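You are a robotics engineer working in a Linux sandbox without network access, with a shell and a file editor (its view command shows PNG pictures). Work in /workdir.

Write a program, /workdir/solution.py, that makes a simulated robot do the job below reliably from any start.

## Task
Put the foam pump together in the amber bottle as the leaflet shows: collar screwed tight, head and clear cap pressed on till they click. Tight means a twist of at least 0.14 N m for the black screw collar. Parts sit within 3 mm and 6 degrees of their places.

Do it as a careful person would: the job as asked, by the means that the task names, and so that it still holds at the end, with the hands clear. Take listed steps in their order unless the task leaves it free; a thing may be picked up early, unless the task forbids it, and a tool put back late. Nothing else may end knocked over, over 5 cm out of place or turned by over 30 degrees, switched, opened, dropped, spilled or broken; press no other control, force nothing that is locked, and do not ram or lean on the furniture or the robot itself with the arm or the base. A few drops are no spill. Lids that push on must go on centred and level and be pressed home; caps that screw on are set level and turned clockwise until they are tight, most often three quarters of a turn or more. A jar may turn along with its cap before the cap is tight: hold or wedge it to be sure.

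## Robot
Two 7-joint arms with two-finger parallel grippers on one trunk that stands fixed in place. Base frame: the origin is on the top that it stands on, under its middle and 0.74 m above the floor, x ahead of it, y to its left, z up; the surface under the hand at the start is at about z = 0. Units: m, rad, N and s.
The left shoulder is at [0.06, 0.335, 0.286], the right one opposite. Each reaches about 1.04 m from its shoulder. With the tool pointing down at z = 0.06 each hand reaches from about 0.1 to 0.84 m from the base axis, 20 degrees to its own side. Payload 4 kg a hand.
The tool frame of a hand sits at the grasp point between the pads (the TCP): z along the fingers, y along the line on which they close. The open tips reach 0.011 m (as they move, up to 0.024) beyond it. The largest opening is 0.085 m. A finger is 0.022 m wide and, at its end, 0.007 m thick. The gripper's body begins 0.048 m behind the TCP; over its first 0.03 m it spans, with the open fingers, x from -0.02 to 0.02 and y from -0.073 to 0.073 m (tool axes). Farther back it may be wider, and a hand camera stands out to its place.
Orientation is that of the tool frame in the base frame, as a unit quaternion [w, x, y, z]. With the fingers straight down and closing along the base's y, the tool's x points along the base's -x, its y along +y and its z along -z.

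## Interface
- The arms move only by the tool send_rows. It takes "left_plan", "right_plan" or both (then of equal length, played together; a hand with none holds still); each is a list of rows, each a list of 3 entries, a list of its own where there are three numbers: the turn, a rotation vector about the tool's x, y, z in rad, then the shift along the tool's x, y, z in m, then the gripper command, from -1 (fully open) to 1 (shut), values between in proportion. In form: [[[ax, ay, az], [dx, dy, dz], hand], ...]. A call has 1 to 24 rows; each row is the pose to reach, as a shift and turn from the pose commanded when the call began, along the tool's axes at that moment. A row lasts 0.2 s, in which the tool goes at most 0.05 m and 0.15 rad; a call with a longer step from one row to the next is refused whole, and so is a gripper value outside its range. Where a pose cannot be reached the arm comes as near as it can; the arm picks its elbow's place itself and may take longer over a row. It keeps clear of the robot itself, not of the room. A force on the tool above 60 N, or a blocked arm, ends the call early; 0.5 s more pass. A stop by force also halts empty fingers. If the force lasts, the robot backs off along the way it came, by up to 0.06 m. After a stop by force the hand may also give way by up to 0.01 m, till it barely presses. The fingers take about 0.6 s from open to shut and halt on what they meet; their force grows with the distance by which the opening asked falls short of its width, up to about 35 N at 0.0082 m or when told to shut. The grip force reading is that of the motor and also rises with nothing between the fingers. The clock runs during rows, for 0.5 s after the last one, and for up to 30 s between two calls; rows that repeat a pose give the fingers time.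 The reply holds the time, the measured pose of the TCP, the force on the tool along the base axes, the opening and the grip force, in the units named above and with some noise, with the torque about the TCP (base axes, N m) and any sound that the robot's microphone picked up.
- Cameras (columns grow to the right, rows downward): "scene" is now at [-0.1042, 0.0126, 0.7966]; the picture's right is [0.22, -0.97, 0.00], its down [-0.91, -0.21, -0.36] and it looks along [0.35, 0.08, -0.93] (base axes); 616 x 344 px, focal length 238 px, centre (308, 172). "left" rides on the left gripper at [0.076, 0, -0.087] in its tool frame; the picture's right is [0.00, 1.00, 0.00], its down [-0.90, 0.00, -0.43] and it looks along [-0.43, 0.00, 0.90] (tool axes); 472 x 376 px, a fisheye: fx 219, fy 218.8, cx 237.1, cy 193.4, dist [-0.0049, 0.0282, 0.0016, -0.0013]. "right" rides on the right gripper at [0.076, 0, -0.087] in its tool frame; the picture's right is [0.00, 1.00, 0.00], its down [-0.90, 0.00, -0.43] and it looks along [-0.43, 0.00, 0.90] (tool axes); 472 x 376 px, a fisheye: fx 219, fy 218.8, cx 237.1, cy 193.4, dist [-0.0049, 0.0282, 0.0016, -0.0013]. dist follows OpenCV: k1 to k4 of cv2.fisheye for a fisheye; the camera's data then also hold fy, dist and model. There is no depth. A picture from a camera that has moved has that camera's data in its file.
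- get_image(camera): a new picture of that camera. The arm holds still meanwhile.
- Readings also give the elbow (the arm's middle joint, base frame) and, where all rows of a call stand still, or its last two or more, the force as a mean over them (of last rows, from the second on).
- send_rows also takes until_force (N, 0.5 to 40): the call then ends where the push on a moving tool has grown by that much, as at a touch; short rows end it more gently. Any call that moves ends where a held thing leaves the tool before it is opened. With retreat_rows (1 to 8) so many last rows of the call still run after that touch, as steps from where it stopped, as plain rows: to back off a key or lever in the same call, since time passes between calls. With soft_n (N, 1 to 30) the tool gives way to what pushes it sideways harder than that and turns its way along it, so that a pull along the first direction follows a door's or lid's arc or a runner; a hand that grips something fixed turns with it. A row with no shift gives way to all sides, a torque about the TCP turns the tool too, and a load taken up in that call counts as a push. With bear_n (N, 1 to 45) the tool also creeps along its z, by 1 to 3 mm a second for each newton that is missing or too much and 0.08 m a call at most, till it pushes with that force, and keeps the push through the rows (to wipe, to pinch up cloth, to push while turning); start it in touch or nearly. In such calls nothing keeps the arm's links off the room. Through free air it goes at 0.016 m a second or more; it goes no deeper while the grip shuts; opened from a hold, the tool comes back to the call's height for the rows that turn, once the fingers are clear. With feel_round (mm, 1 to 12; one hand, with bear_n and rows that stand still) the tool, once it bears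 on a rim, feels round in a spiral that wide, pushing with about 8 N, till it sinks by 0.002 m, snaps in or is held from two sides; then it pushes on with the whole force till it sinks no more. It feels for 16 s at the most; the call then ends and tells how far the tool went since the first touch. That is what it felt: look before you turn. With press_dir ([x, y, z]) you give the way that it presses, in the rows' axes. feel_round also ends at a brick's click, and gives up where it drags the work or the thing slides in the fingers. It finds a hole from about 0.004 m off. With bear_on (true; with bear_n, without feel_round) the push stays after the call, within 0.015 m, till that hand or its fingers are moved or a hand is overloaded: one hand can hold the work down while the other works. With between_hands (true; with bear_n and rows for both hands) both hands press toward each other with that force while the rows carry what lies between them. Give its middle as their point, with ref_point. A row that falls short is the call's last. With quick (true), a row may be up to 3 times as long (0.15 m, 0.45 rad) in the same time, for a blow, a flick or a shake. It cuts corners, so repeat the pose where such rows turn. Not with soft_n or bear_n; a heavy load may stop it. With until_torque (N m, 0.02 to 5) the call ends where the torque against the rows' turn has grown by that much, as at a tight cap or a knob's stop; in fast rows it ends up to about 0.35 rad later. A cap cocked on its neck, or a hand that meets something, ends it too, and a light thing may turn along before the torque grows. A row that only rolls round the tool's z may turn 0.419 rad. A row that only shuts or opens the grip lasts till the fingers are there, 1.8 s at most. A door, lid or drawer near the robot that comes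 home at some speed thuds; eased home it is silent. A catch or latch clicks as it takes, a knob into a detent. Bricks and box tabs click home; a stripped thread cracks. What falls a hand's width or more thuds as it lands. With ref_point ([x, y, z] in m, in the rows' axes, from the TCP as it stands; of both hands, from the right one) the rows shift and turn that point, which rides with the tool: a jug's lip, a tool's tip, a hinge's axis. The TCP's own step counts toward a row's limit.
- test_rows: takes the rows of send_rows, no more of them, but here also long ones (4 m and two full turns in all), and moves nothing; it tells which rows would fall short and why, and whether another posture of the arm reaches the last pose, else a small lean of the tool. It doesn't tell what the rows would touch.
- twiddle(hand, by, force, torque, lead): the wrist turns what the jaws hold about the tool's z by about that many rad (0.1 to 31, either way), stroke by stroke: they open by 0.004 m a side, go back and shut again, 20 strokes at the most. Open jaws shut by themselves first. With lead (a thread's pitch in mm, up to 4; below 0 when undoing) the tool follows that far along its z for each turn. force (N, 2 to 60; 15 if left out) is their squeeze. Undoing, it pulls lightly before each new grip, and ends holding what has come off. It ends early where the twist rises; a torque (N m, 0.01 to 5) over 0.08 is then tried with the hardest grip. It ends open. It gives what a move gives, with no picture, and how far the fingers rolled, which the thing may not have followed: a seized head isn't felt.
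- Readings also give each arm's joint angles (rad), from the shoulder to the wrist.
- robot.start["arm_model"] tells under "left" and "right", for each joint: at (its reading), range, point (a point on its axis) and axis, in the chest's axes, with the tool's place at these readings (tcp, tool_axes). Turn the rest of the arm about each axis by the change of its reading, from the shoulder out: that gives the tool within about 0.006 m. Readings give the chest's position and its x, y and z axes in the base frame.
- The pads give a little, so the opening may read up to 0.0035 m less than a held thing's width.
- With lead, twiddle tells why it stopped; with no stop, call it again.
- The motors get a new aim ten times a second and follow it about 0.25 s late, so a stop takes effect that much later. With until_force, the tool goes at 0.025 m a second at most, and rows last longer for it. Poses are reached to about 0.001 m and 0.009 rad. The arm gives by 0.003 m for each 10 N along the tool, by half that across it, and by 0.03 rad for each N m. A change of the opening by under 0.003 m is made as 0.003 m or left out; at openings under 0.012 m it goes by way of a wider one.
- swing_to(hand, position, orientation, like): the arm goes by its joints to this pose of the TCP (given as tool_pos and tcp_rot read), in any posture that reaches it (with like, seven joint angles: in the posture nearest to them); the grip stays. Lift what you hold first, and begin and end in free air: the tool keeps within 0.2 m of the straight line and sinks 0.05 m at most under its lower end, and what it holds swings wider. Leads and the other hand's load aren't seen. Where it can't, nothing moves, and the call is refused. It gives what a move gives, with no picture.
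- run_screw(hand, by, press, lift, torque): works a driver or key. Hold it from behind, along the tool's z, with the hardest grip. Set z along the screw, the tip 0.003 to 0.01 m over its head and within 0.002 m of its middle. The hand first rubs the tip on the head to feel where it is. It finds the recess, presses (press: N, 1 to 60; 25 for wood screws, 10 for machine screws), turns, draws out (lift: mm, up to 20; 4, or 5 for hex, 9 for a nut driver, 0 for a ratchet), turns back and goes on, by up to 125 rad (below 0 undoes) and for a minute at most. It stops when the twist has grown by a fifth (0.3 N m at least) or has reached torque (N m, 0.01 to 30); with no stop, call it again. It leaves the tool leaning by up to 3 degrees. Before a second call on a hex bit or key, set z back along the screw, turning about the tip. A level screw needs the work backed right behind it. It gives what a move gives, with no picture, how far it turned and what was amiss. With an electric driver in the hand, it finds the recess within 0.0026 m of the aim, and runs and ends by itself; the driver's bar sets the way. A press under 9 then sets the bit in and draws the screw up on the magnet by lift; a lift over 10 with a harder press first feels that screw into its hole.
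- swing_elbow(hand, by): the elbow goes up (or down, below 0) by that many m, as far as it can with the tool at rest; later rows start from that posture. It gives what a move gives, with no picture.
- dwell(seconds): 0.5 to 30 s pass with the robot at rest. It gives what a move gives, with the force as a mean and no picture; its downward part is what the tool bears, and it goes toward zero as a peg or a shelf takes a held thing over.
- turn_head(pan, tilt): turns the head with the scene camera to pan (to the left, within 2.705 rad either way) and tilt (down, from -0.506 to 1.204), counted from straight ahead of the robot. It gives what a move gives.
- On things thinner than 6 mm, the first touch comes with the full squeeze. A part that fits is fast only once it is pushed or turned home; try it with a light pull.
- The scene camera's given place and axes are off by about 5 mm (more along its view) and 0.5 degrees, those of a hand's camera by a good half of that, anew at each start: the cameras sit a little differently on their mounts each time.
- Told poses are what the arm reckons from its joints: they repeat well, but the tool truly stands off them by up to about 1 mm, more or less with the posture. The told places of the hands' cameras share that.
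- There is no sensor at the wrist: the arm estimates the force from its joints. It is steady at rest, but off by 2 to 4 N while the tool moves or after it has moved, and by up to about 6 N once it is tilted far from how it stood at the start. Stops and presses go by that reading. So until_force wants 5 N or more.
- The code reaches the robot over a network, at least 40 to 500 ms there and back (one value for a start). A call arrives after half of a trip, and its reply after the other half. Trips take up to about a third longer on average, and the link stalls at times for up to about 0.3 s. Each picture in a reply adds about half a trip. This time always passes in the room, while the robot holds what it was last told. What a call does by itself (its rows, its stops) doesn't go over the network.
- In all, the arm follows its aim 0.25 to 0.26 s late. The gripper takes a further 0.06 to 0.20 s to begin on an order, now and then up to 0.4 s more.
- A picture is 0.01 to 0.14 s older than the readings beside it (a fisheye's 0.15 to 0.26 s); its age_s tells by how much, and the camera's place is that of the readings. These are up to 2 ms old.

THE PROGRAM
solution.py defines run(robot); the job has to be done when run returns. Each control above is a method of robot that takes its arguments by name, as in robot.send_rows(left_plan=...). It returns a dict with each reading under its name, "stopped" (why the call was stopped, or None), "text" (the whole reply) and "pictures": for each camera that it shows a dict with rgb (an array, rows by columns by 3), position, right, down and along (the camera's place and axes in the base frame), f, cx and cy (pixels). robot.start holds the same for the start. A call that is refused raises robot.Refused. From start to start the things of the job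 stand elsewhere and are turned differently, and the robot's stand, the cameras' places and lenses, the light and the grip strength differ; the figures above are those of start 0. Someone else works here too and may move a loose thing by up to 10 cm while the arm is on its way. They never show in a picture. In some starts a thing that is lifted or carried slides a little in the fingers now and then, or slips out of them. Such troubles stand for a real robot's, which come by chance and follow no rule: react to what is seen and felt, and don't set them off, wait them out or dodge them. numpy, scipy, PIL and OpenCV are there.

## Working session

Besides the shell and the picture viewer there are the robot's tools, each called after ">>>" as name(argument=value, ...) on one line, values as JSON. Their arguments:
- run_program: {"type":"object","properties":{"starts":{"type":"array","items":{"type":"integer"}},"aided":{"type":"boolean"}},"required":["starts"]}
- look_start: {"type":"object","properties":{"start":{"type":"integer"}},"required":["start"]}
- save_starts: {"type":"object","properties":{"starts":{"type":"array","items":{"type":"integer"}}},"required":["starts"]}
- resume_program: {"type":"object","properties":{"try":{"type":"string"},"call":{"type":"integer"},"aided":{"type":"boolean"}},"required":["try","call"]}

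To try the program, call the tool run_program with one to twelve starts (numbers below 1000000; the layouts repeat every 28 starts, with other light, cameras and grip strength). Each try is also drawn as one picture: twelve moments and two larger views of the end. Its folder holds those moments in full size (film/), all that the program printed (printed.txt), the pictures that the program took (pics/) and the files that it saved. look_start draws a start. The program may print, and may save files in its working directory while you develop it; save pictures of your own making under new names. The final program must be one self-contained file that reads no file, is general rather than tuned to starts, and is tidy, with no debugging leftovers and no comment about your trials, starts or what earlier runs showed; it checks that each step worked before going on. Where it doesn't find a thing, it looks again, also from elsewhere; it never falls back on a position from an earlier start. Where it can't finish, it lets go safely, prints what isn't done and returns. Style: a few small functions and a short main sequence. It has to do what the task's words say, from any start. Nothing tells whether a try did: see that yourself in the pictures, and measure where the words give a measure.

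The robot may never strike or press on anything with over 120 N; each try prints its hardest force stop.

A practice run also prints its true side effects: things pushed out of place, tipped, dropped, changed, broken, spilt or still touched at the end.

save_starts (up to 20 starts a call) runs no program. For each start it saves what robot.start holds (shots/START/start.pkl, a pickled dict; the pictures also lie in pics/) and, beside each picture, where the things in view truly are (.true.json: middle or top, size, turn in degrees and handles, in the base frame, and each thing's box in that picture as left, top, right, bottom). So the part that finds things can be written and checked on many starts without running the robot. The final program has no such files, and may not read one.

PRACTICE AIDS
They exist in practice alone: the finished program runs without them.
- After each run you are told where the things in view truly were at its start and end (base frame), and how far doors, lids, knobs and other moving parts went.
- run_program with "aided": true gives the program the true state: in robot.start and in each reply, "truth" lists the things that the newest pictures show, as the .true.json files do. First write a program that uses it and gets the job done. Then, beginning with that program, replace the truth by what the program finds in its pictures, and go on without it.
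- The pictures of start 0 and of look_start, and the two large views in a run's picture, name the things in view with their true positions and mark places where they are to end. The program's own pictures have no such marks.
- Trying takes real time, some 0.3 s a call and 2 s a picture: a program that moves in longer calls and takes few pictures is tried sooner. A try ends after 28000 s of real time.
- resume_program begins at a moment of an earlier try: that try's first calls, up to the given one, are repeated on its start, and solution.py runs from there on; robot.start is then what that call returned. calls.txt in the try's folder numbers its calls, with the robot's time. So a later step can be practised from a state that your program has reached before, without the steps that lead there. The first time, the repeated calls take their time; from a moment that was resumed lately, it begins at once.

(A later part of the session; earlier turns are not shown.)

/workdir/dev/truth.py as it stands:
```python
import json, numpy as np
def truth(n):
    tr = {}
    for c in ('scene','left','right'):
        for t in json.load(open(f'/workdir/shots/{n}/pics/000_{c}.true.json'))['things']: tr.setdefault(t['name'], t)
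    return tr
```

```bash
cd /workdir; ls dev; cat dev/build.sh dev/hook.py dev/aid.py dev/resume.py dev/show.sh
```

```text
aid.py
aid0.py
base0.py
build.sh
calib.py
calib0.pkl
calib1.pkl
cam.py
draw.py
ds.py
exp1.py
exp10.py
exp11.py
exp12.py
exp13.py
exp14.py
exp15.py
exp16.py
exp17.py
exp2.py
exp3.py
exp4.py
exp5.py
exp6.py
exp7.py
exp8.py
exp9.py
holdtest.py
hook.py
kin0.py
mock0.py
mont.py
par.sh
plan0.py
plantest.py
rep.py
resume.py
resume.txt
show.sh
sub.py
t.py
t2.py
t24.pkl
t3.py
tdims.py
tparts.py
truth.py
tscene.py
util0.py
vis.py
#!/bin/bash
# usage: dev/build.sh [extra files appended]
cd /workdir && cat src/[a-z]_*.py "$@" > solution.py

# ---- dev hook: logs beliefs against the truth and keeps replayable records
import pickle, time, traceback, os, zlib
np.set_printoptions(precision=3, suppress=True, linewidth=200)
LOG, RECORDS, TRUTH, STATE = [], [], {}, dict(call=0, t=0., depth=0, bench=None)
SHORT = {t.name: k for k, t in dict(seal=SEAL, barrel=BARREL, spring=SPRING, piston=PISTON, collar=COLLAR, gauze=GAUZE, head=HEAD, cap=CAP, bottle=BOTTLE, board=BOARD, leaflet=LEAFLET).items()}
def log(*a):
    LOG.append('%4d %5.0f ' % (STATE['call'], STATE['t']) + ' ' * STATE['depth'] + ' '.join(map(str, a)))
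    with open('log.txt', 'a') as f: f.write(LOG[-1] + '\n')
def mm(v): return '[' + ' '.join('%.1f' % (1000 * x) for x in np.ravel(v)) + ']'
class Spy:
    def __init__(s, robot): s.r, s.start, s.Refused = robot, robot.start, robot.Refused; s.note(robot.start)
    def note(s, rep):
        STATE['t'] = rep.get('t', STATE['t'])
        for t in rep.get('truth') or []:
            if t['name'] in NAMES and t['centre'][2] < 0.7:
                old = TRUTH.get(t['name']); TRUTH[t['name']] = t
                b = STATE['bench']; held = b and any(a.part is NAMES[t['name']] or norm(a.tool[:3, 3] - t['centre']) < .08 and a.grasp and a.holding() for a in b.arms)
                if old and not held and norm(np.subtract(old['centre'], t['centre'])) > 0.0025: log('  TRUTH moved', SHORT[t['name']], old['centre'], '->', t['centre'], 'tilt', t['tilt'])
    def __getattr__(s, name):
        def call(**k):
            try: rep = getattr(s.r, name)(**k)
            except s.r.Refused as e: STATE['call'] += 1; log('  refused', name, str(e)[:100]); raise
            STATE['call'] += 1; s.note(rep)
            if rep.get('stopped') and 'until_force' not in k or rep.get('stopped') and 'changed by' not in rep['stopped']: log('  STOP', name, rep['stopped'][:200])
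            for a in STATE['bench'].arms if STATE['bench'] and 'left_tool_pos' in rep else []:
                t = a.part and next((t for t in rep.get('truth') or [] if t['name'] == a.part.name), None)
                if t:
                    rot = Rotation.from_quat(np.roll(rep[a.side + '_tcp_rot'], -1)).as_matrix()
                    now = np.r_[(np.array(t['centre']) - rep[a.side + '_tool_pos']) @ rot]
                    if STATE.get('hold') and STATE['hold'][0] is a.grasp and norm(now - STATE['hold'][1]) > .0022:
                        log('  SLID', SHORT[a.part.name], mm(now - STATE['hold'][1]), 'up in tool', rot[2], 'tilt', t['tilt'], 'w', rep[a.side + '_grip_width'], 'in', name); STATE['hold'] = None
                    if not STATE.get('hold') or STATE['hold'][0] is not a.grasp: STATE['hold'] = (a.grasp, now)
            if rep.get('heard'): log('  heard', rep['heard'])
            if name == 'twiddle': log('  twiddle', {a: b for a, b in rep.items() if not a.startswith(('left', 'right', 'chest', 'head', 'text', 'pictures', 'truth'))}, rep[k['hand'] + '_tool_pos'], '|', [l for l in rep['text'].split('\n') if not l.startswith(('left', 'right', 'chest', 'head', 't:'))])
            return rep
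        return call
def off(thing, place):
    t = TRUTH.get(thing.name)
    if not t or place is None: return '?'
    if thing is BOARD: return mm((place[:3, 3] - t['centre'])[:2])
    mid = (place @ [0.0035 * (thing is HEAD), 0, thing.height / 2, 1])[:3]
    return mm(mid - t['centre']) + ' tilt %.0f/%d' % (np.degrees(np.arccos(np.clip(place[2, 2], -1, 1))), t['tilt'])
_view_init = View.__init__
def view_init(s, picture, balls, arm=None): _view_init(s, picture, balls, arm); s.raw = (picture, balls, arm and arm.side)
View.__init__ = view_init
PICS = {}
def packed(a):
    if isinstance(a, View): return ('view', packed(a.raw[0]), *a.raw[1:], a.frame.copy())
    if isinstance(a, dict) and 'rgb' in a:
        PICS.setdefault(id(a), (a, len(PICS))); return ('pic', PICS[id(a)][1])
    if isinstance(a, Thing): return ('thing', a.name)
    if isinstance(a, Arm): return ('arm', a.side)
    if isinstance(a, Bench): return ('bench', snapshot(a))
    if isinstance(a, Grasp): return ('grasp', dict(vars(a), band=dict(vars(a.band))))
    if isinstance(a, list): return ('list', [packed(x) for x in a])
    return ('raw', a)
def snapshot(b):
    out = {k: v for k, v in vars(b).items() if k not in ('robot', 'arms', 'places', 'fitted', 'parking', 'clues')}
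    out.update(room=list(b.room), places={k.name: v for k, v in b.places.items()}, fitted={k.name: v for k, v in b.fitted.items()}, parking={a.side: q for a, q in b.parking.items()},
        arms=[dict({k: v for k, v in vars(a).items() if k not in ('robot', 'chain', 'reply', 'clues')}, part=a.part and a.part.name, grasp=a.grasp and dict(vars(a.grasp), band=vars(a.grasp.band)), low=a.chain.low.copy(), high=a.chain.high.copy()) for a in b.arms])
    return out
FINDS = []
_convincing = convincing
def convincing(thing, find):
    if not FINDS or FINDS[-1] is not find: FINDS.append(find)
    return _convincing(thing, find)
def traced(name, after=None, keep=False, before=None):
    fn = globals()[name]
    def wrapper(*a, **k):
        if isinstance(a[0], Bench): STATE['bench'] = a[0]
        names = ' '.join(SHORT[x.name] if isinstance(x, Thing) else x.side if isinstance(x, Arm) else '' for x in a).strip()
        if keep: RECORDS.append(dict(fn=name, call=STATE['call'], args=[packed(x) for x in (a if isinstance(a[0], Bench) else (STATE['bench'], *a))], kw=k, truth=dict(TRUTH)))
        if not after: log(name, names, before(*a) if before else '')
        STATE['depth'] += 1; t0 = time.process_time(); n = len(FINDS); res = 'RAISED'
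        try: res = fn(*a, **k); return res
        except Trouble as e:
            if not getattr(e, 'logged', 0): log('TROUBLE', e); e.logged = 1
            raise
        finally:
            STATE['depth'] -= 1
            if after: log(name, names, '->', res if isinstance(res, (bool, np.bool_)) else '', ' '.join('q%.2f/%d' % (f.quality, f.length) for f in FINDS[n:]), after(*a), 'cpu %.1f' % (time.process_time() - t0))
    globals()[name] = wrapper
def grasp_text(b, part, arm, g, q):
    T = b.places[part] @ g.tool
    return 'w%.1f ' % (1000 * g.band.width) + 'g%.1f tilt%4.0f vert%3.0f h%3.0f op%2.0f' % (g.cost, np.degrees(np.arctan2(-g.tool[2, 0], -g.tool[2, 2])), np.degrees(np.arccos(min(1, -T[2, 2]))), 1000 * (g.tool @ [0, 0, tip_reach(g.band.width) - .01, 1])[2], 1000 * (g.opening - g.band.width) / 2)
for _n in ('survey', 'locate', 'set_down', 'put', 'inspect', 'screw_tight', 'twist_collar', 'press_home', 'recover', 'withdraw'): traced(_n)
traced('add', keep=True)
traced('watchers', lambda b, a: 'parked' if b.parked(b.other(a)) else '')
traced('pick', before=grasp_text)
traced('scan_room', lambda b: ' '.join(off(t, b.places.get(t)) for t in (BOTTLE, BOARD)))
traced('spot_board', lambda b, *a: off(BOARD, b.places[BOARD]) + ' yaw %.1f' % np.degrees(np.arctan2(*b.places[BOARD][1::-1, 0])), True)
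traced('spot', lambda b, t, *a: off(t, b.places.get(t)), True)
traced('confirm', lambda b, t, *a: off(t, b.places.get(t)), True)
traced('straighten', lambda b, v: off(BOARD, b.places[BOARD]) + ' ' + ' '.join('%s %d %s' % (a.side, sum(x.arm is a for x in v), np.degrees(Rotation.from_matrix(a.camera_error[:3, :3]).as_rotvec()).round(2)) for a in b.arms), True)
traced('check_hold', lambda b, arm, *a: off(arm.part, arm.tool @ inv(arm.grasp.tool)), True)
def fitted_text(b, t, *a):
    f = FOUND[-1]; return 'q%.2f/%d ' % (f.quality, f.length) + off(t, f.place) + ' true %s' % (TRUTH.get(t.name) or {}).get('centre')
FOUND = []
_spot_fitted = spot_fitted
def spot_fitted(*a): FOUND.append(_spot_fitted(*a)); return FOUND[-1]
traced('spot_fitted', fitted_text, True)
_move = Arm.move
def move(s, target, step=0.02, touch=None, **k):
    ok = _move(s, target, step, touch, **k)
    if touch or not ok or s.opening == 0 and s.force[2] > 3: log('  move', s.side, 'touch', touch, ok, 'at', mm(s.tool[:3, 3]), 'short', mm(s.tool[:3, 3] - target[:3, 3]), 'F', s.force, 'w', mm(s.width))
    return ok
Arm.move = move
_grip = Arm.grip
def grip(s, opening): _grip(s, opening); log('  grip', s.side, mm(opening), '->', mm(s.width), 'gf', s.reply[s.side + '_grasp_force'], 'F', s.force)
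Arm.grip = grip
def logged_swing(self, q, halvings=3):
    q0 = self.q
    try: ok = _swing(self, q, halvings)
    except Trouble:
        log('STOPPED swing', self.side, q0, q, self.chain.forward(np.array([q0, q]))[0][:, :3, 3]); raise
    if halvings == 3 and not ok: log('  swing astray', self.side, q0, q, 'got', self.q)
    return ok
Arm.swing = logged_swing
_run = run
def run(robot):
    try: _run(Spy(robot))
    except Exception: log(traceback.format_exc()); print(traceback.format_exc()[-700:])
    log('END cpu %.0f' % time.process_time())
    print('calls', STATE['call'], 't', STATE['t'], 'cpu %.0f' % time.process_time())
    pics = [dict(p, rgb=cv2.imencode('.png', np.asarray(p['rgb']))[1]) for p, _ in PICS.values()]
    pickle.dump(dict(records=RECORDS, pics=pics, start={k: v for k, v in robot.start.items() if k != 'pictures'}), open('records.pkl', 'wb'))

# ---- dev aids
NAMES = {t.name: t for t in PARTS + [BOTTLE, BOARD, LEAFLET]}
def true_pose(t, head=None):
    thing = NAMES[t['name']]; c = np.array(t['centre']); yaw = np.radians(t['yaw']); tilt = np.radians(t['tilt'])
    if thing in (BOARD, LEAFLET, BOTTLE): return pose(c * [1, 1, 0]) @ turn(Z, yaw)
    if t['tilt'] < 3: F = turn(Z, yaw)
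    elif t['tilt'] > 170: F = turn(Z, yaw + np.pi / 2 * (thing is HEAD)) @ turn(X, np.pi)
    elif thing is HEAD:
        h = yaw - np.pi / 2 if head is None else head
        F = turn(Z, h) @ turn(Y, tilt) @ turn(Z, np.sign(np.sin(yaw - h)) * np.radians(66))
    else: F = turn(Z, 0. if head is None else head) @ turn(Y, tilt)
    return pose(c) @ F @ pose(-thing.height / 2 * Z - 0.0035 * X * (thing is HEAD))
def true_room(bench, board):
    B = abs(board[1, 0]) < 0.9
    bench.furnish(turn(Z, np.pi / 4) @ pose([0.126, -0.211, 0]) if B else pose([0.336, 0.2, 0]))
def true_bench(robot, truth, heads={}):
    bench = Bench(robot)
    for t in truth:
        if t['centre'][2] < 0.5 and t['name'] in NAMES: bench.places[NAMES[t['name']]] = true_pose(t, heads.get(t['name']))
    if BOARD not in bench.places:
        s, g = bench.places[SEAL], bench.places[SPRING]
        bench.places[BOARD] = pose((s @ [0.105, 0.04, 0, 1])[:3] * [1, 1, 0], s[:3, :3])
    for part in (SEAL, SPRING, GAUZE):
        bench.places.setdefault(part, bench.places[BOARD] @ pose(MM * np.array(STATIONS[part])))
    true_room(bench, bench.places[BOARD])
    for arm in bench.arms: bench.choose_parking(arm)
    return bench
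def said(rep):
    extra = {k: v for k, v in rep.items() if not k.startswith(('left', 'right', 'chest', 'head', 'text', 'pictures', 'truth', 'stopped')) and k != 't'}
    lines = [l for l in rep['text'].split('\n') if not l.startswith(('left', 'right', 'chest', 'head', 't:', 'stopped'))]
    if extra or lines: print('   TEXT:', ' | '.join(lines), extra)
_swing = Arm.swing
def logged_swing(self, q, halvings=3):
    q0 = self.q
    try: ok = _swing(self, q, halvings)
    except Trouble:
        tl = self.chain.forward(np.array([q0, q]))[0]
        print('STOPPED swing', self.side, np.round(q0, 2), np.round(q, 2), np.round(tl[:, :3, 3], 3)); raise
    if halvings == 3 and (not ok or VERBOSE): print('swing', ok, self.side, np.round(q0, 2).tolist(), np.round(q, 2).tolist(), 'got', np.round(self.q, 2).tolist(), np.round(self.tool[:3, 3], 3), self.reply['t'])
    return ok
Arm.swing = logged_swing
VERBOSE = False

# ---- dev: go on from an 'add' record of one of the runs listed in dev/resume.txt
_fresh = run
def run(robot):
    import pickle
    if robot.start.get("t", 9) < 1: return _fresh(robot)
    best = (9, None, None)
    for name in open('/workdir/dev/resume.txt').read().split():
        d = pickle.load(open(f'/workdir/runs/{name}/records.pkl', 'rb'))
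        for rec in d['records']:
            if rec['fn'] == 'add':
                miss = max(np.abs(a['q'] - robot.start[a['side'] + '_joint angles']).max() for a in rec['args'][0][1]['arms'])
                if miss < best[0]: best = (miss, rec, d['start'])
    miss, rec, start = best
    robot.start.update({k: start[k] for k in ('arm_model', 'chest position')})
    b, snap = Bench(robot), rec['args'][0][1]
    for k, v in snap.items():
        if k not in ('places', 'fitted', 'parking', 'arms'): setattr(b, k, v)
    b.places = {NAMES[k]: v for k, v in snap['places'].items()}; b.fitted = {NAMES[k]: v for k, v in snap['fitted'].items()}
    b.parking = {a: snap['parking'][a.side] for a in b.arms}
    for a, d in zip(b.arms, snap['arms']):
        d = dict(d); a.chain.low, a.chain.high = d.pop('low'), d.pop('high'); vars(a).update(d); a.part = a.grasp = None
    STATE['call'] = rec['call']; TRUTH.update(rec['truth']); STATE['bench'] = b; log('RESUMED miss', miss)
    missing = PARTS[PARTS.index(NAMES[rec['args'][1][1]]):]
    if 'EXPERIMENT' in globals(): return EXPERIMENT(b, robot)
    try:
        while missing:
            add(b, missing[0]); del missing[0]
    except Trouble as trouble: print(trouble)
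    withdraw(b)
    print('missing', [p.name for p in missing])
#!/bin/bash
# dev/show.sh run from to : compact log
awk -v a=${2:-0} -v b=${3:-9999} '$1>=a && $1<=b' /workdir/runs/$1/log.txt | grep -v "spot_board\| let_go\| locate \| inspect " | sed -E 's/ cpu [0-9.]+//; s/-> None//; s/^ *([0-9]+) +[0-9]+ /\1/; s/ +/ /g; s/F \[[^]]* ([-0-9.]+) ?\]/Fz \1/' | cut -c1-${4:-150}
```

```bash
cd /workdir && cat dev/rep.py dev/sub.py dev/plantest.py dev/par.sh; ls runs | tail -8; ls runs/062* | head -30; ls /tmp/found*.pkl | wc -l; ls shots | wc -l; df -h /workdir | tail -1
```

```text
"""Replay of records: load(run) -> list of records; args(rec) rebuilds bench and views with the current sources."""
import sys, pickle, time, glob, os
exec(''.join(open(f).read() for f in sorted(glob.glob('/workdir/src/[a-z]_*.py'))) + open('/workdir/dev/aid.py').read())
np.set_printoptions(precision=3, suppress=True, linewidth=170)
SHORT = {t.name: k for k, t in dict(seal=SEAL, barrel=BARREL, spring=SPRING, piston=PISTON, collar=COLLAR, gauze=GAUZE, head=HEAD, cap=CAP, bottle=BOTTLE, board=BOARD, leaflet=LEAFLET).items()}
class R: pass
def mm(v): return '[' + ' '.join('%.1f' % (1000 * x) for x in np.ravel(v)) + ']'
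def grasp_of(d):
    b = d.get('band') or dict(low=0, width=d['width'])
    return Grasp(d['tool'], min((x for p in PARTS for x in p.bands), key=lambda x: abs(x.low - b['low']) + abs(x.width - b['width'])), d['opening'], d['cost'])
class Run:
    def __init__(s, name):
        s.dir = name if os.path.isdir(name) else glob.glob(f'/workdir/runs/{name}')[0]; s.name = os.path.basename(s.dir)
        d = pickle.load(open(s.dir + '/records.pkl', 'rb')); s.records, s.pics, s.start = d['records'], d['pics'], d['start']
    def pic(s, i): return dict(s.pics[i], rgb=cv2.imdecode(s.pics[i]['rgb'], 1))
    def bench(s, snap):
        r = R(); r.start = s.start; b = Bench(r)
        for k, v in snap.items():
            if k not in ('places', 'fitted', 'parking', 'arms'): setattr(b, k, v)
        b.places = {NAMES[k]: v for k, v in snap['places'].items()}; b.fitted = {NAMES[k]: v for k, v in snap['fitted'].items()}
        b.parking = {a: snap['parking'][a.side] for a in b.arms if a.side in snap['parking']}
        for a, d in zip(b.arms, snap['arms']):
            d = dict(d); a.chain.low, a.chain.high = d.pop('low'), d.pop('high'); vars(a).update(d)
            a.shunned = list(getattr(a, 'shunned', [])); a.part = NAMES.get(a.part); a.grasp = a.grasp and grasp_of(a.grasp)
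        return b
    def args(s, rec):
        box = []
        def un(a):
            k = a[0]
            if k == 'view':
                p = un(a[1]); side = a[3] if isinstance(a[3], (str, type(None))) else next((x.side for x in box[0].arms if np.allclose(x.camera_error, a[3])), None); v = View(p, a[2], side and box[0].arms[side == 'right']); v.rgb = p['rgb']; v.frame = a[4] if len(a) > 4 else v.frame; return v
            if k == 'pic': return s.pic(a[1])
            if k == 'thing': return NAMES[a[1]]
            if k == 'arm': return box[0].arms[a[1] == 'right']
            if k == 'bench': box.append(s.bench(a[1])); return box[0]
            if k == 'grasp': return grasp_of(a[1])
            if k == 'list': return [un(x) for x in a[1]]
            return a[1]
        return [un(a) for a in rec['args']]
    def of(s, fn, thing=None):
        return [r for r in s.records if r['fn'] == fn and (thing is None or subject(r) is thing)]
    def at(s, call, fn=None): return next(r for r in s.records if r['call'] == call and fn in (None, r['fn']))
def subject(rec):
    for a in rec['args']:
        if a[0] == 'thing': return NAMES[a[1]]
    return next((NAMES[a['part']] for a in rec['args'][0][1]['arms'] if a['part']), None)
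def off(thing, place, truth):
    t = truth.get(thing.name)
    if not t or place is None: return '?'
    mid = (place @ [0.0035 * (thing is HEAD), 0, thing.height / 2, 1])[:3]
    return mm(mid - t['centre']) + ' tilt %.0f/%d' % (np.degrees(np.arccos(np.clip(place[2, 2], -1, 1))), t['tilt'])
def overlay(view, items, centre=None, half=50, scale=3, rgb=None):
    rgb = view.rgb if rgb is None else rgb
    if centre is None: x0, y0, w, h = 0, 0, rgb.shape[1], rgb.shape[0]
    else: u = view.pixels(np.array([centre]))[0]; x0, y0, w, h = int(u[0]) - half, int(u[1]) - half, 2 * half, 2 * half
    im = cv2.warpAffine(np.ascontiguousarray(rgb[:, :, ::-1]), np.array([[scale, 0, -x0 * scale], [0, scale, -y0 * scale]], float), (int(w * scale), int(h * scale)), flags=cv2.INTER_CUBIC)
    im = (255 * (im / 255.) ** .8).astype(np.uint8)
    for k, (thing, place) in enumerate(items):
        pts = Match(thing, view, []).outline(place, 0.)[0]
        if not len(pts): continue
        a, b = np.split(view.pixels(pts, place), 2)
        for u in ((a + b) / 2 - [x0, y0]) * scale: cv2.circle(im, (int(u[0] * 16), int(u[1] * 16)), 10, [(0, 255, 0), (255, 0, 255), (0, 255, 255)][k % 3], -1, cv2.LINE_AA, 4)
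    return im
def sheet(ims, cols, out='/tmp/m.png'):
    ims = ims + [0 * ims[0]] * (-len(ims) % cols); cv2.imwrite(out, np.vstack([np.hstack(ims[k:k + cols]) for k in range(0, len(ims), cols)]))
def label(im, s): cv2.putText(im, s, (3, 13), 0, 0.45, (0, 255, 255), 1); return im
def sub(p,a,b,c=1):
    p='/workdir/'+p; s=open(p).read(); assert a in s,(p,a); open(p,'w').write(s.replace(a,b,c))
def between(p,a,b,new):
    p='/workdir/'+p; s=open(p).read(); i=s.index(a); j=s.index(b,i+1) if b else len(s); open(p,'w').write(s[:i]+new+s[j:])
import sys, pickle, time, json, glob
sys.path.insert(0,'/workdir/dev')
from truth import truth
exec(''.join(open(f).read() for f in sorted(glob.glob('/workdir/src/[a-f]_*.py')))+open('/workdir/dev/aid.py').read())
class R: pass
def mk(n, heads={}):
    r=R(); r.start=pickle.load(open(f'/workdir/shots/{n}/start.pkl','rb'))
    return true_bench(r, truth(n).values(), heads)
def desc(p, part, bench):
    if not p: return 'NONE'
    c,arm,g,q=p; T=bench.places[part]@g.tool
    return 'w%.1f ' % (1000 * g.band.width) + '%s c%.1f g%.1f tilt%4.0f vert%3.0f h%3.0f op%2.0f'%(arm.side[0],c,g.cost,np.degrees(np.arctan2(-g.tool[2,0],-g.tool[2,2])),np.degrees(np.arccos(-T[2,2])),1000*(g.tool@[0,0,tip_reach(g.band.width)-.01,1])[2],1000*(g.opening-g.band.width)/2)
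if __name__=='__main__':
  for n in map(int,sys.argv[1:]):
    t0=time.time(); b=mk(n)
    print('start',n,[ (np.round(a.chain.forward(b.parking[a][None])[0][0,:3,3],2), np.round(a.clearance(a.q[None],b.solids(),b.other(a).balls(),a.hand()),3)) for a in b.arms], round(time.time()-t0,1))
    for a in b.arms:
        t0=time.time(); so,ot,h=b.solids(),b.other(a).balls(),a.hand()
        path=route(a.chain,a.q,b.parking[a],lambda q:a.clearance(q,so,ot,h),0.025); print('  park',a.side,path and len(path),round(time.time()-t0,1))
        a.q=b.parking[a]; a.tool=a.chain.forward(a.q[None])[0][0]
    for part in PARTS:
        if part in b.places:
            t0=time.time(); p=b.plan_direct(part); s=desc(p,part,b)
            if not p: s+=' | stand '+desc(b.plan_shift(part,True),part,b)+' | lie '+desc(b.plan_shift(part,False),part,b)
            print('  %-20s'%part.name,s,round(time.time()-t0,1)); del b.places[part]
        b.fitted[part]=part.seat
#!/bin/bash
# dev/par.sh script [starts...]
export OMP_NUM_THREADS=1 OPENBLAS_NUM_THREADS=1; s=$1; shift; a=(${@:-$(seq 0 27)}); e=(); o=()
for i in "${!a[@]}"; do if ((i%2)); then o+=(${a[i]}); else e+=(${a[i]}); fi; done
python3 $s ${e[@]} > /tmp/a.txt & python3 $s ${o[@]} > /tmp/b.txt; wait; sort -s -n -k1,1 /tmp/a.txt /tmp/b.txt
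062_start28
062_start30
062_start31
062_start32
062_start33
062_start35
062_start36
062_start37
runs/062_start28:
calls.txt
film
film.png
log.txt
pics
printed.txt
records.pkl
solution.py

runs/062_start30:
calls.txt
film
film.png
log.txt
pics
printed.txt
records.pkl
solution.py

runs/062_start31:
calls.txt
film
film.png
log.txt
pics
printed.txt
records.pkl
solution.py

28
28
/dev/vda        252G  3.8G   78G   5% /
```

```bash
cd /workdir && grep -n "spot head\|TROUBLE\|TRUTH moved head\|locate" runs/062_start28/log.txt | sed -E 's/ +/ /g' | cut -c1-140 | head -80
```

```text
11: 29 76 spot head -> True q0.11/1155 [-0.5 -0.1 0.0] tilt 180/180 cpu 11.5
15: 29 76 locate seal 
35: 62 206 locate barrel 
57: 107 312 locate spring 
76: 141 412 locate piston 
94: 167 488 locate collar 
129: 238 740 locate gauze 
147: 273 824 locate head 
149: 278 839 spot head -> True q0.28/581 [1.4 0.1 0.0] tilt 180/180 cpu 8.1
160: 287 880 TROUBLE it slipped out of the fingers
162: 287 880 locate bottle 
163: 288 882 TRUTH moved head [0.459, -0.34, 0.015] -> [0.467, -0.349, 0.012] tilt 68
166: 292 888 locate head 
168: 297 920 spot head -> True q0.15/229 [-255.2 207.7 3.9] tilt 90/68 cpu 5.6
175: 305 940 TROUBLE the fingers did not get hold of it
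177: 305 940 locate bottle 
180: 311 953 locate head 
182: 316 967 spot head -> False q0.05/376 [-254.7 207.8 3.9] tilt 90/68 cpu 5.9
183: 320 979 spot head -> True q0.18/220 [-149.7 334.2 3.3] tilt 85/68 cpu 3.3
184: 325 992 spot head -> True q0.17/217 [-171.5 338.9 -1.4] tilt 90/68 cpu 3.0
186: 325 992 locate bottle 
189: 329 1005 locate head 
191: 333 1015 spot head -> False q0.05/408 [-171.5 338.9 -1.4] tilt 90/68 cpu 6.8
192: 337 1031 spot head -> False q0.00/0 [-171.5 338.9 -1.4] tilt 90/68 cpu 5.0
193: 341 1044 spot head -> True q0.17/213 [-173.2 338.0 1.3] tilt 84/68 cpu 5.3
194: 345 1057 spot head -> True q0.15/232 [-168.9 334.3 -1.4] tilt 90/68 cpu 3.1
197: 349 1068 TROUBLE the white pump head is no longer where it was
200: 349 1068 locate bottle 
203: 354 1077 locate head 
205: 362 1103 spot head -> True q0.07/407 [-251.9 390.7 4.2] tilt 87/68 cpu 6.4
208: 365 1121 TROUBLE the white pump head is no longer where it was
211: 365 1121 locate bottle 
214: 373 1142 locate head 
216: 377 1161 spot head -> False q-0.03/306 [-251.6 390.6 4.2] tilt 87/68 cpu 6.2
217: 381 1175 spot head -> False q0.00/0 [-251.6 390.6 4.2] tilt 87/68 cpu 5.3
218: 388 1213 spot head -> True q0.07/168 [-402.9 244.3 7.6] tilt 90/68 cpu 4.9
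219: 394 1240 spot head -> False q-0.02/433 [-402.9 244.3 7.6] tilt 90/68 cpu 5.5
220: 398 1256 spot head -> True q0.11/74 [-438.0 316.6 5.6] tilt 41/68 cpu 4.8
221: 402 1282 spot head -> False q0.05/289 [-438.0 316.6 5.6] tilt 41/68 cpu 4.7
222: 406 1301 spot head -> False q0.06/274 [-438.0 316.6 5.6] tilt 41/68 cpu 5.9
223: 413 1336 spot head -> True q0.19/197 [-114.7 720.3 -1.4] tilt 90/68 cpu 4.0
224: 423 1371 spot head -> True q0.15/252 [-113.8 724.5 -1.4] tilt 90/68 cpu 4.7
226: 423 1371 locate bottle 
229: 430 1391 locate head 
231: 439 1419 spot head -> True q0.15/285 [-113.2 721.8 1.7] tilt 88/68 cpu 5.0
234: 449 1455 TROUBLE the white pump head is no longer where it was
237: 449 1455 locate bottle 
240: 456 1483 locate head 
242: 463 1520 spot head -> True q0.07/239 [-131.8 590.8 -1.4] tilt 90/68 cpu 4.7
243: 463 1520 TROUBLE gave up on the white pump head
```

View /workdir/runs/062_start28/film.png

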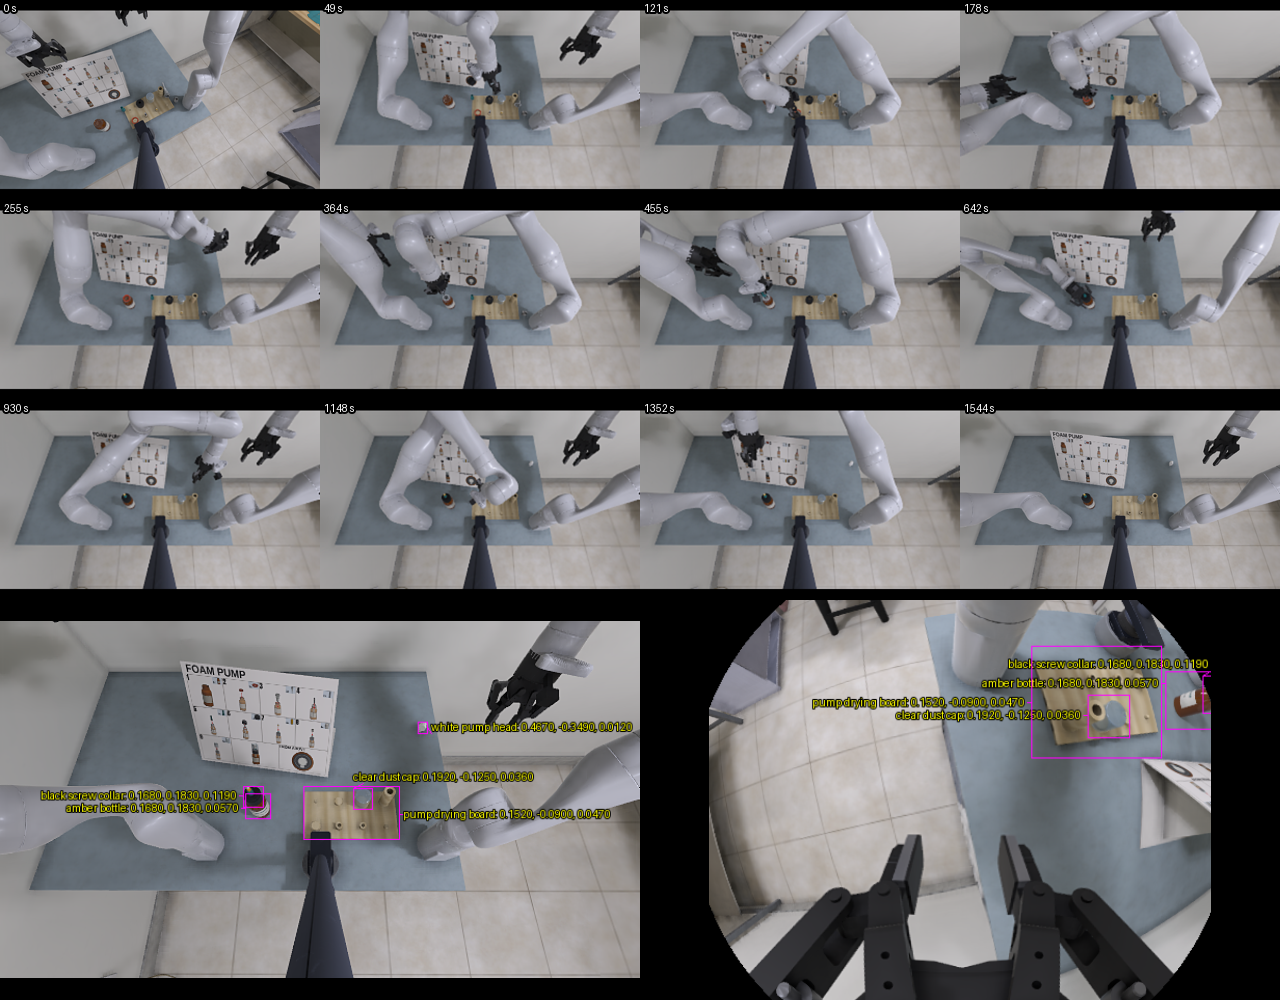

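```bash
cd /workdir && sed -n 147,166p runs/062_start28/log.txt | cut -c1-200; sed -n 280,290p runs/062_start28/calls.txt | cut -c1-300; grep -c "slipped out" runs/0{59,60,61,62}_*/log.txt; grep  "SLID" runs/0{59,62}_*/log.txt | cut -c1-170
```

```text
 273   824  locate head 
 278   839   spot_board  ->  q0.51/1509 [-0.5 0.8] yaw -89.4 cpu 0.2
 278   839   spot head -> True q0.28/581 [1.4 0.1 0.0] tilt 180/180 cpu 8.1
 278   839  pick head left w20.5 g3.1 tilt-150 vert 30 h  0 op 4
 279   857     grip left [28.5] -> [26.9] gf 0.1 F [-1.8  1.4 -0.2]
 281   865   confirm head ->  q0.18/324 [-0.5 1.0 0.0] tilt 180/180 cpu 0.1
 283   870     move left touch 6.0 True at [103.8 -249.6 41.7] short [-0.1 0.2 -0.6] F [-1.3  0.   1.1] w [26.9]
 284   871     grip left [17.5] -> [19.9] gf 16.0 F [-1.5 -0.2  1.6]
 285   873  set_down left 
 287   880     STOP swing_to stopped (left hand): the held thing left the tool; the commanded pose is now the measured one
 287   880     SLID head [-1.1 186.2 185.3] up in tool [ 0.     0.428 -0.904] tilt 63 w 0.0164 in swing_to
 287   880   STOPPED swing left [ 1.267  0.785 -0.763  1.878 -1.655 -0.855 -1.796] [ 0.892  0.733 -0.611  2.05  -1.083 -1.027 -0.145] [[ 0.06  -0.226  0.103]
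 [ 0.37  -0.184  0.171]]
 287   880   TROUBLE it slipped out of the fingers
 287   880  recover head 
 287   880   locate bottle 
 288   882      TRUTH moved head [0.459, -0.34, 0.015] -> [0.467, -0.349, 0.012] tilt 68
 292   888    spot_board  ->  q0.34/1681 [1.4 -0.7] yaw -89.7 cpu 0.3
 292   888    spot bottle -> True q0.20/1882 [0.6 -0.8 -0.5] tilt 0/0 cpu 1.2
 292   888  locate head 
280 866.5 s send_rows
281 869.8 s send_rows
282 871.0 s send_rows
283 872.7 s send_rows
284 874.3 s swing_to
285 879.5 s swing_to
286 881.8 s swing_to
287 884.3 s swing_to
288 884.4 s get_image
289 888.5 s swing_to
290 888.5 s get_image
runs/059_start28/log.txt:0
runs/059_start29/log.txt:0
runs/059_start30/log.txt:2
runs/059_start32/log.txt:0
runs/059_start33/log.txt:0
runs/059_start34/log.txt:0
runs/060_start24/log.txt:0
runs/061_start29/log.txt:1
runs/062_start28/log.txt:1
runs/062_start30/log.txt:0
runs/062_start31/log.txt:0
runs/062_start32/log.txt:0
runs/062_start33/log.txt:0
runs/062_start35/log.txt:0
runs/062_start36/log.txt:0
runs/062_start37/log.txt:0
runs/059_start28/log.txt:  45   147     SLID seal [-0.8 -0.2 -15.1] up in tool [-0.004  0.002 -1.   ] tilt 0 w 0.0137 in send_rows
runs/059_start28/log.txt: 342   992     SLID head [-4.3 0.2 -1.7] up in tool [1. 0. 0.] tilt 0 w 0.0195 in send_rows
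runs/059_start28/log.txt: 408  1077      SLID head [1.9 -0.3 -1.4] up in tool [ 0.508  0.285 -0.813] tilt 49 w 0.0195 in swing_to
runs/059_start28/log.txt: 418  1099      SLID head [2.6 0.7 -2.1] up in tool [-0.073 -0.495 -0.866] tilt 68 w 0.0199 in swing_to
runs/059_start28/log.txt: 421  1106      SLID head [0.6 -0.3 2.4] up in tool [ 0.117  0.211 -0.97 ] tilt 55 w 0.0199 in swing_to
runs/059_start28/log.txt: 432  1134      SLID head [-198.0 17.8 214.1] up in tool [-0.205 -0.116 -0.972] tilt 158 w 0.0176 in swing_to
runs/059_start28/log.txt: 433  1139      SLID head [476.7 -178.7 -103.8] up in tool [-0.174  0.138 -0.975] tilt 180 w 0.0176 in swing_to
runs/059_start28/log.txt: 435  1148      SLID head [-17.3 345.1 159.6] up in tool [ 0.488 -0.225 -0.843] tilt 180 w 0.0176 in swing_to
runs/059_start29/log.txt:  48   147     SLID seal [0.0 -0.5 -15.5] up in tool [-0.001  0.001 -1.   ] tilt 0 w 0.0139 in send_rows
runs/059_start29/log.txt: 114   350     SLID spring [2.1 -0.3 -1.4] up in tool [-0.001 -0.002 -1.   ] tilt 4 w 0.0092 in send_rows
runs/059_start30/log.txt:  50   171     SLID seal [0.2 -0.3 -15.9] up in tool [-0.001 -0.004 -1.   ] tilt 0 w 0.0136 in send_rows
runs/059_start30/log.txt:  79   277     SLID barrel [681.2 55.0 196.3] up in tool [ 0.298 -0.227 -0.927] tilt 81 w 0.0251 in swing_to
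runs/059_start30/log.txt:  80   283     SLID barrel [16.3 -820.9 -313.8] up in tool [-0.824  0.222 -0.521] tilt 81 w 0.0251 in swing_to
runs/059_start30/log.txt:  81   288     SLID barrel [171.9 541.7 378.4] up in tool [-0.722 -0.662 -0.199] tilt 81 w 0.0251 in swing_to
runs/059_start30/log.txt:  82   290     SLID barrel [-130.9 -442.9 -243.5] up in tool [-1.  0.  0.] tilt 81 w 0.0251 in swing_to
runs/059_start30/log.txt: 318  1010     SLID collar [0.3 0.7 -2.3] up in tool [ 0.001  0.003 -1.   ] tilt 19 w 0.0471 in send_rows
runs/059_start30/log.txt: 387  1140      SLID collar [2.1 0.3 -0.7] up in tool [-0.    -0.003 -1.   ] tilt 21 w 0.0459 in swing_to
runs/059_start30/log.txt: 533  1692     SLID head [4.8 -1.4 7.3] up in tool [0.966 0.    0.258] tilt 30 w 0.0201 in send_rows
runs/059_start30/log.txt: 534  1694     SLID head [-44.0 2.1 -9.8] up in tool [0.967 0.001 0.255] tilt 35 w 0.0201 in send_rows
runs/059_start34/log.txt:  52   171     SLID seal [0.5 -0.5 -16.4] up in tool [ 0.004 -0.004 -1.   ] tilt 0 w 0.0136 in send_rows
runs/062_start28/log.txt:  88   263     SLID barrel [-1.1 0.3 2.2] up in tool [-0.71  -0.001 -0.704] tilt 2 w 0.0273 in swing_to
runs/062_start28/log.txt:  97   284     SLID barrel [1.8 0.4 -1.8] up in tool [-0.708 -0.002 -0.706] tilt 0 w 0.0273 in send_rows
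runs/062_start28/log.txt: 287   880     SLID head [-1.1 186.2 185.3] up in tool [ 0.     0.428 -0.904] tilt 63 w 0.0164 in swing_to
runs/062_start32/log.txt:  97   338     SLID barrel [1.1 0.4 -2.8] up in tool [-0.868 -0.001 -0.496] tilt 0 w 0.0276 in send_rows
```

```bash
cd /workdir && grep -n "TRUTH moved leaflet" runs/0{59,62}_*/log.txt | cut -c1-170; dev/show.sh 062_start37 280 300 170; cat runs/062_start37/printed.txt | cut -c1-300
```

```text
runs/059_start28/log.txt:58: 106   322     TRUTH moved leaflet [0.405, 0.17, 0.133] -> [0.626, 0.585, 0.813] tilt 0
runs/059_start28/log.txt:59: 106   322     TRUTH moved leaflet [0.626, 0.585, 0.813] -> [0.627, 0.145, 0.813] tilt 0
runs/059_start28/log.txt:60: 107   324     TRUTH moved leaflet [0.627, 0.145, 0.813] -> [0.626, 0.585, 0.813] tilt 0
runs/059_start28/log.txt:61: 107   324     TRUTH moved leaflet [0.626, 0.585, 0.813] -> [0.405, 0.17, 0.133] tilt 0
runs/059_start28/log.txt:62: 107   324     TRUTH moved leaflet [0.405, 0.17, 0.133] -> [0.627, 0.145, 0.813] tilt 0
runs/059_start28/log.txt:63: 108   328     TRUTH moved leaflet [0.627, 0.145, 0.813] -> [0.626, 0.585, 0.813] tilt 0
runs/059_start28/log.txt:64: 108   328     TRUTH moved leaflet [0.626, 0.585, 0.813] -> [0.405, 0.17, 0.133] tilt 0
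runs/059_start28/log.txt:65: 108   328     TRUTH moved leaflet [0.405, 0.17, 0.133] -> [0.627, 0.145, 0.813] tilt 0
runs/059_start28/log.txt:66: 109   328     TRUTH moved leaflet [0.627, 0.145, 0.813] -> [0.405, 0.17, 0.133] tilt 0
runs/059_start28/log.txt:115: 199   565     TRUTH moved leaflet [0.405, 0.17, 0.133] -> [0.626, 0.585, 0.813] tilt 0
runs/059_start28/log.txt:116: 200   568     TRUTH moved leaflet [0.626, 0.585, 0.813] -> [0.405, 0.17, 0.133] tilt 0
runs/059_start28/log.txt:117: 200   568     TRUTH moved leaflet [0.405, 0.17, 0.133] -> [0.626, 0.585, 0.813] tilt 0
runs/059_start28/log.txt:118: 201   570     TRUTH moved leaflet [0.626, 0.585, 0.813] -> [0.405, 0.17, 0.133] tilt 0
runs/059_start28/log.txt:119: 201   570     TRUTH moved leaflet [0.405, 0.17, 0.133] -> [0.626, 0.585, 0.813] tilt 0
runs/059_start28/log.txt:120: 202   570     TRUTH moved leaflet [0.626, 0.585, 0.813] -> [0.405, 0.17, 0.133] tilt 0
runs/059_start28/log.txt:121: 202   570     TRUTH moved leaflet [0.405, 0.17, 0.133] -> [0.626, 0.585, 0.813] tilt 0
runs/059_start28/log.txt:122: 203   572     TRUTH moved leaflet [0.626, 0.585, 0.813] -> [0.405, 0.17, 0.133] tilt 0
runs/059_start28/log.txt:123: 203   572     TRUTH moved leaflet [0.405, 0.17, 0.133] -> [0.626, 0.585, 0.813] tilt 0
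runs/059_start28/log.txt:124: 204   577     TRUTH moved leaflet [0.626, 0.585, 0.813] -> [0.405, 0.17, 0.133] tilt 0
runs/059_start28/log.txt:125: 204   577     TRUTH moved leaflet [0.405, 0.17, 0.133] -> [0.626, 0.585, 0.813] tilt 0
runs/059_start28/log.txt:126: 205   577     TRUTH moved leaflet [0.626, 0.585, 0.813] -> [0.405, 0.17, 0.133] tilt 0
runs/059_start28/log.txt:127: 205   577     TRUTH moved leaflet [0.405, 0.17, 0.133] -> [0.626, 0.585, 0.813] tilt 0
runs/059_start28/log.txt:131: 206   579     TRUTH moved leaflet [0.626, 0.585, 0.813] -> [0.405, 0.17, 0.133] tilt 0
runs/059_start28/log.txt:132: 206   579     TRUTH moved leaflet [0.405, 0.17, 0.133] -> [0.626, 0.585, 0.813] tilt 0
runs/059_start28/log.txt:134: 207   582     TRUTH moved leaflet [0.626, 0.585, 0.813] -> [0.405, 0.17, 0.133] tilt 0
runs/059_start28/log.txt:135: 207   582     TRUTH moved leaflet [0.405, 0.17, 0.133] -> [0.626, 0.585, 0.813] tilt 0
runs/059_start28/log.txt:136: 210   596     TRUTH moved leaflet [0.626, 0.585, 0.813] -> [0.405, 0.17, 0.133] tilt 0
runs/059_start28/log.txt:247: 408  1077      TRUTH moved leaflet [0.405, 0.17, 0.133] -> [0.439, 0.163, 0.133] tilt 0
runs/059_start28/log.txt:288: 420  1104      TRUTH moved leaflet [0.439, 0.163, 0.133] -> [0.532, 0.163, 0.133] tilt 0
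runs/059_start29/log.txt:44:  73   231     TRUTH moved leaflet [0.445, 0.272, 0.133] -> [0.627, 0.145, 0.813] tilt 0
runs/059_start29/log.txt:45:  74   237     TRUTH moved leaflet [0.627, 0.145, 0.813] -> [0.445, 0.272, 0.133] tilt 0
runs/062_start37/log.txt:142: 291  1805      TRUTH moved leaflet [0.319, -0.018, 0.133] -> [0.352, 0.003, 0.133] tilt 0
runs/062_start37/log.txt:210: 403  2246     TRUTH moved leaflet [0.352, 0.003, 0.133] -> [0.297, 0.129, 0.133] tilt 0
runs/062_start37/log.txt:219: 418  2296      TRUTH moved leaflet [0.297, 0.129, 0.133] -> [0.303, 0.083, 0.133] tilt 0
runs/062_start37/log.txt:245: 461  2449     TRUTH moved leaflet [0.303, 0.083, 0.133] -> [0.295, 0.076, 0.133] tilt 0
runs/062_start37/log.txt:250: 469  2476     TRUTH moved leaflet [0.294, 0.075, 0.133] -> [0.291, 0.06, 0.133] tilt 0
282 confirm bottle -> q0.25/967 [-1.4 1.2 -0.5] tilt 0/0
284 move left touch 6.0 True at [158.3 -227.7 137.8] short [-0.3 0.1 -0.1] Fz -0.6 w [70.4]
285 TRUTH moved collar [0.16, -0.229, 0.126] -> [0.16, -0.229, 0.122] tilt 0
285 twiddle {'stopped': None, 't': 1792.1, 'fingers rolled': 7.505, 'strokes': 7} [0.1602, -0.2287, 0.1333] | ['fingers rolled: 7.505', 'strokes: 7']
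286 STOP twiddle the wrist has no room to roll
286 twiddle {'stopped': 'the wrist has no room to roll', 't': 1794.6, 'fingers rolled': 0.0, 'strokes': 0} [0.1601, -0.2286, 0.1335] | ['fingers rolled: 0.0', 'strokes: 0
287 grip left [70.0] -> [70.0] gf 0.0 Fz -0.1
288 TROUBLE it does not get tight
289 grip right [85.0] -> [85.3] gf 0.1 Fz 2.1
290 recover collar 
291 TRUTH moved leaflet [0.319, -0.018, 0.133] -> [0.352, 0.003, 0.133] tilt 0
297 spot bottle -> True q0.18/1636 [0.8 0.3 -0.5] tilt 0/0
neck seal: no hand can get a sight of the place
black screw collar: it does not get tight
black screw collar: no free way for the left arm
black screw collar: neither hand can hold the bottle
The pump is put together.
calls 528 t 2643.0 cpu 1305
```

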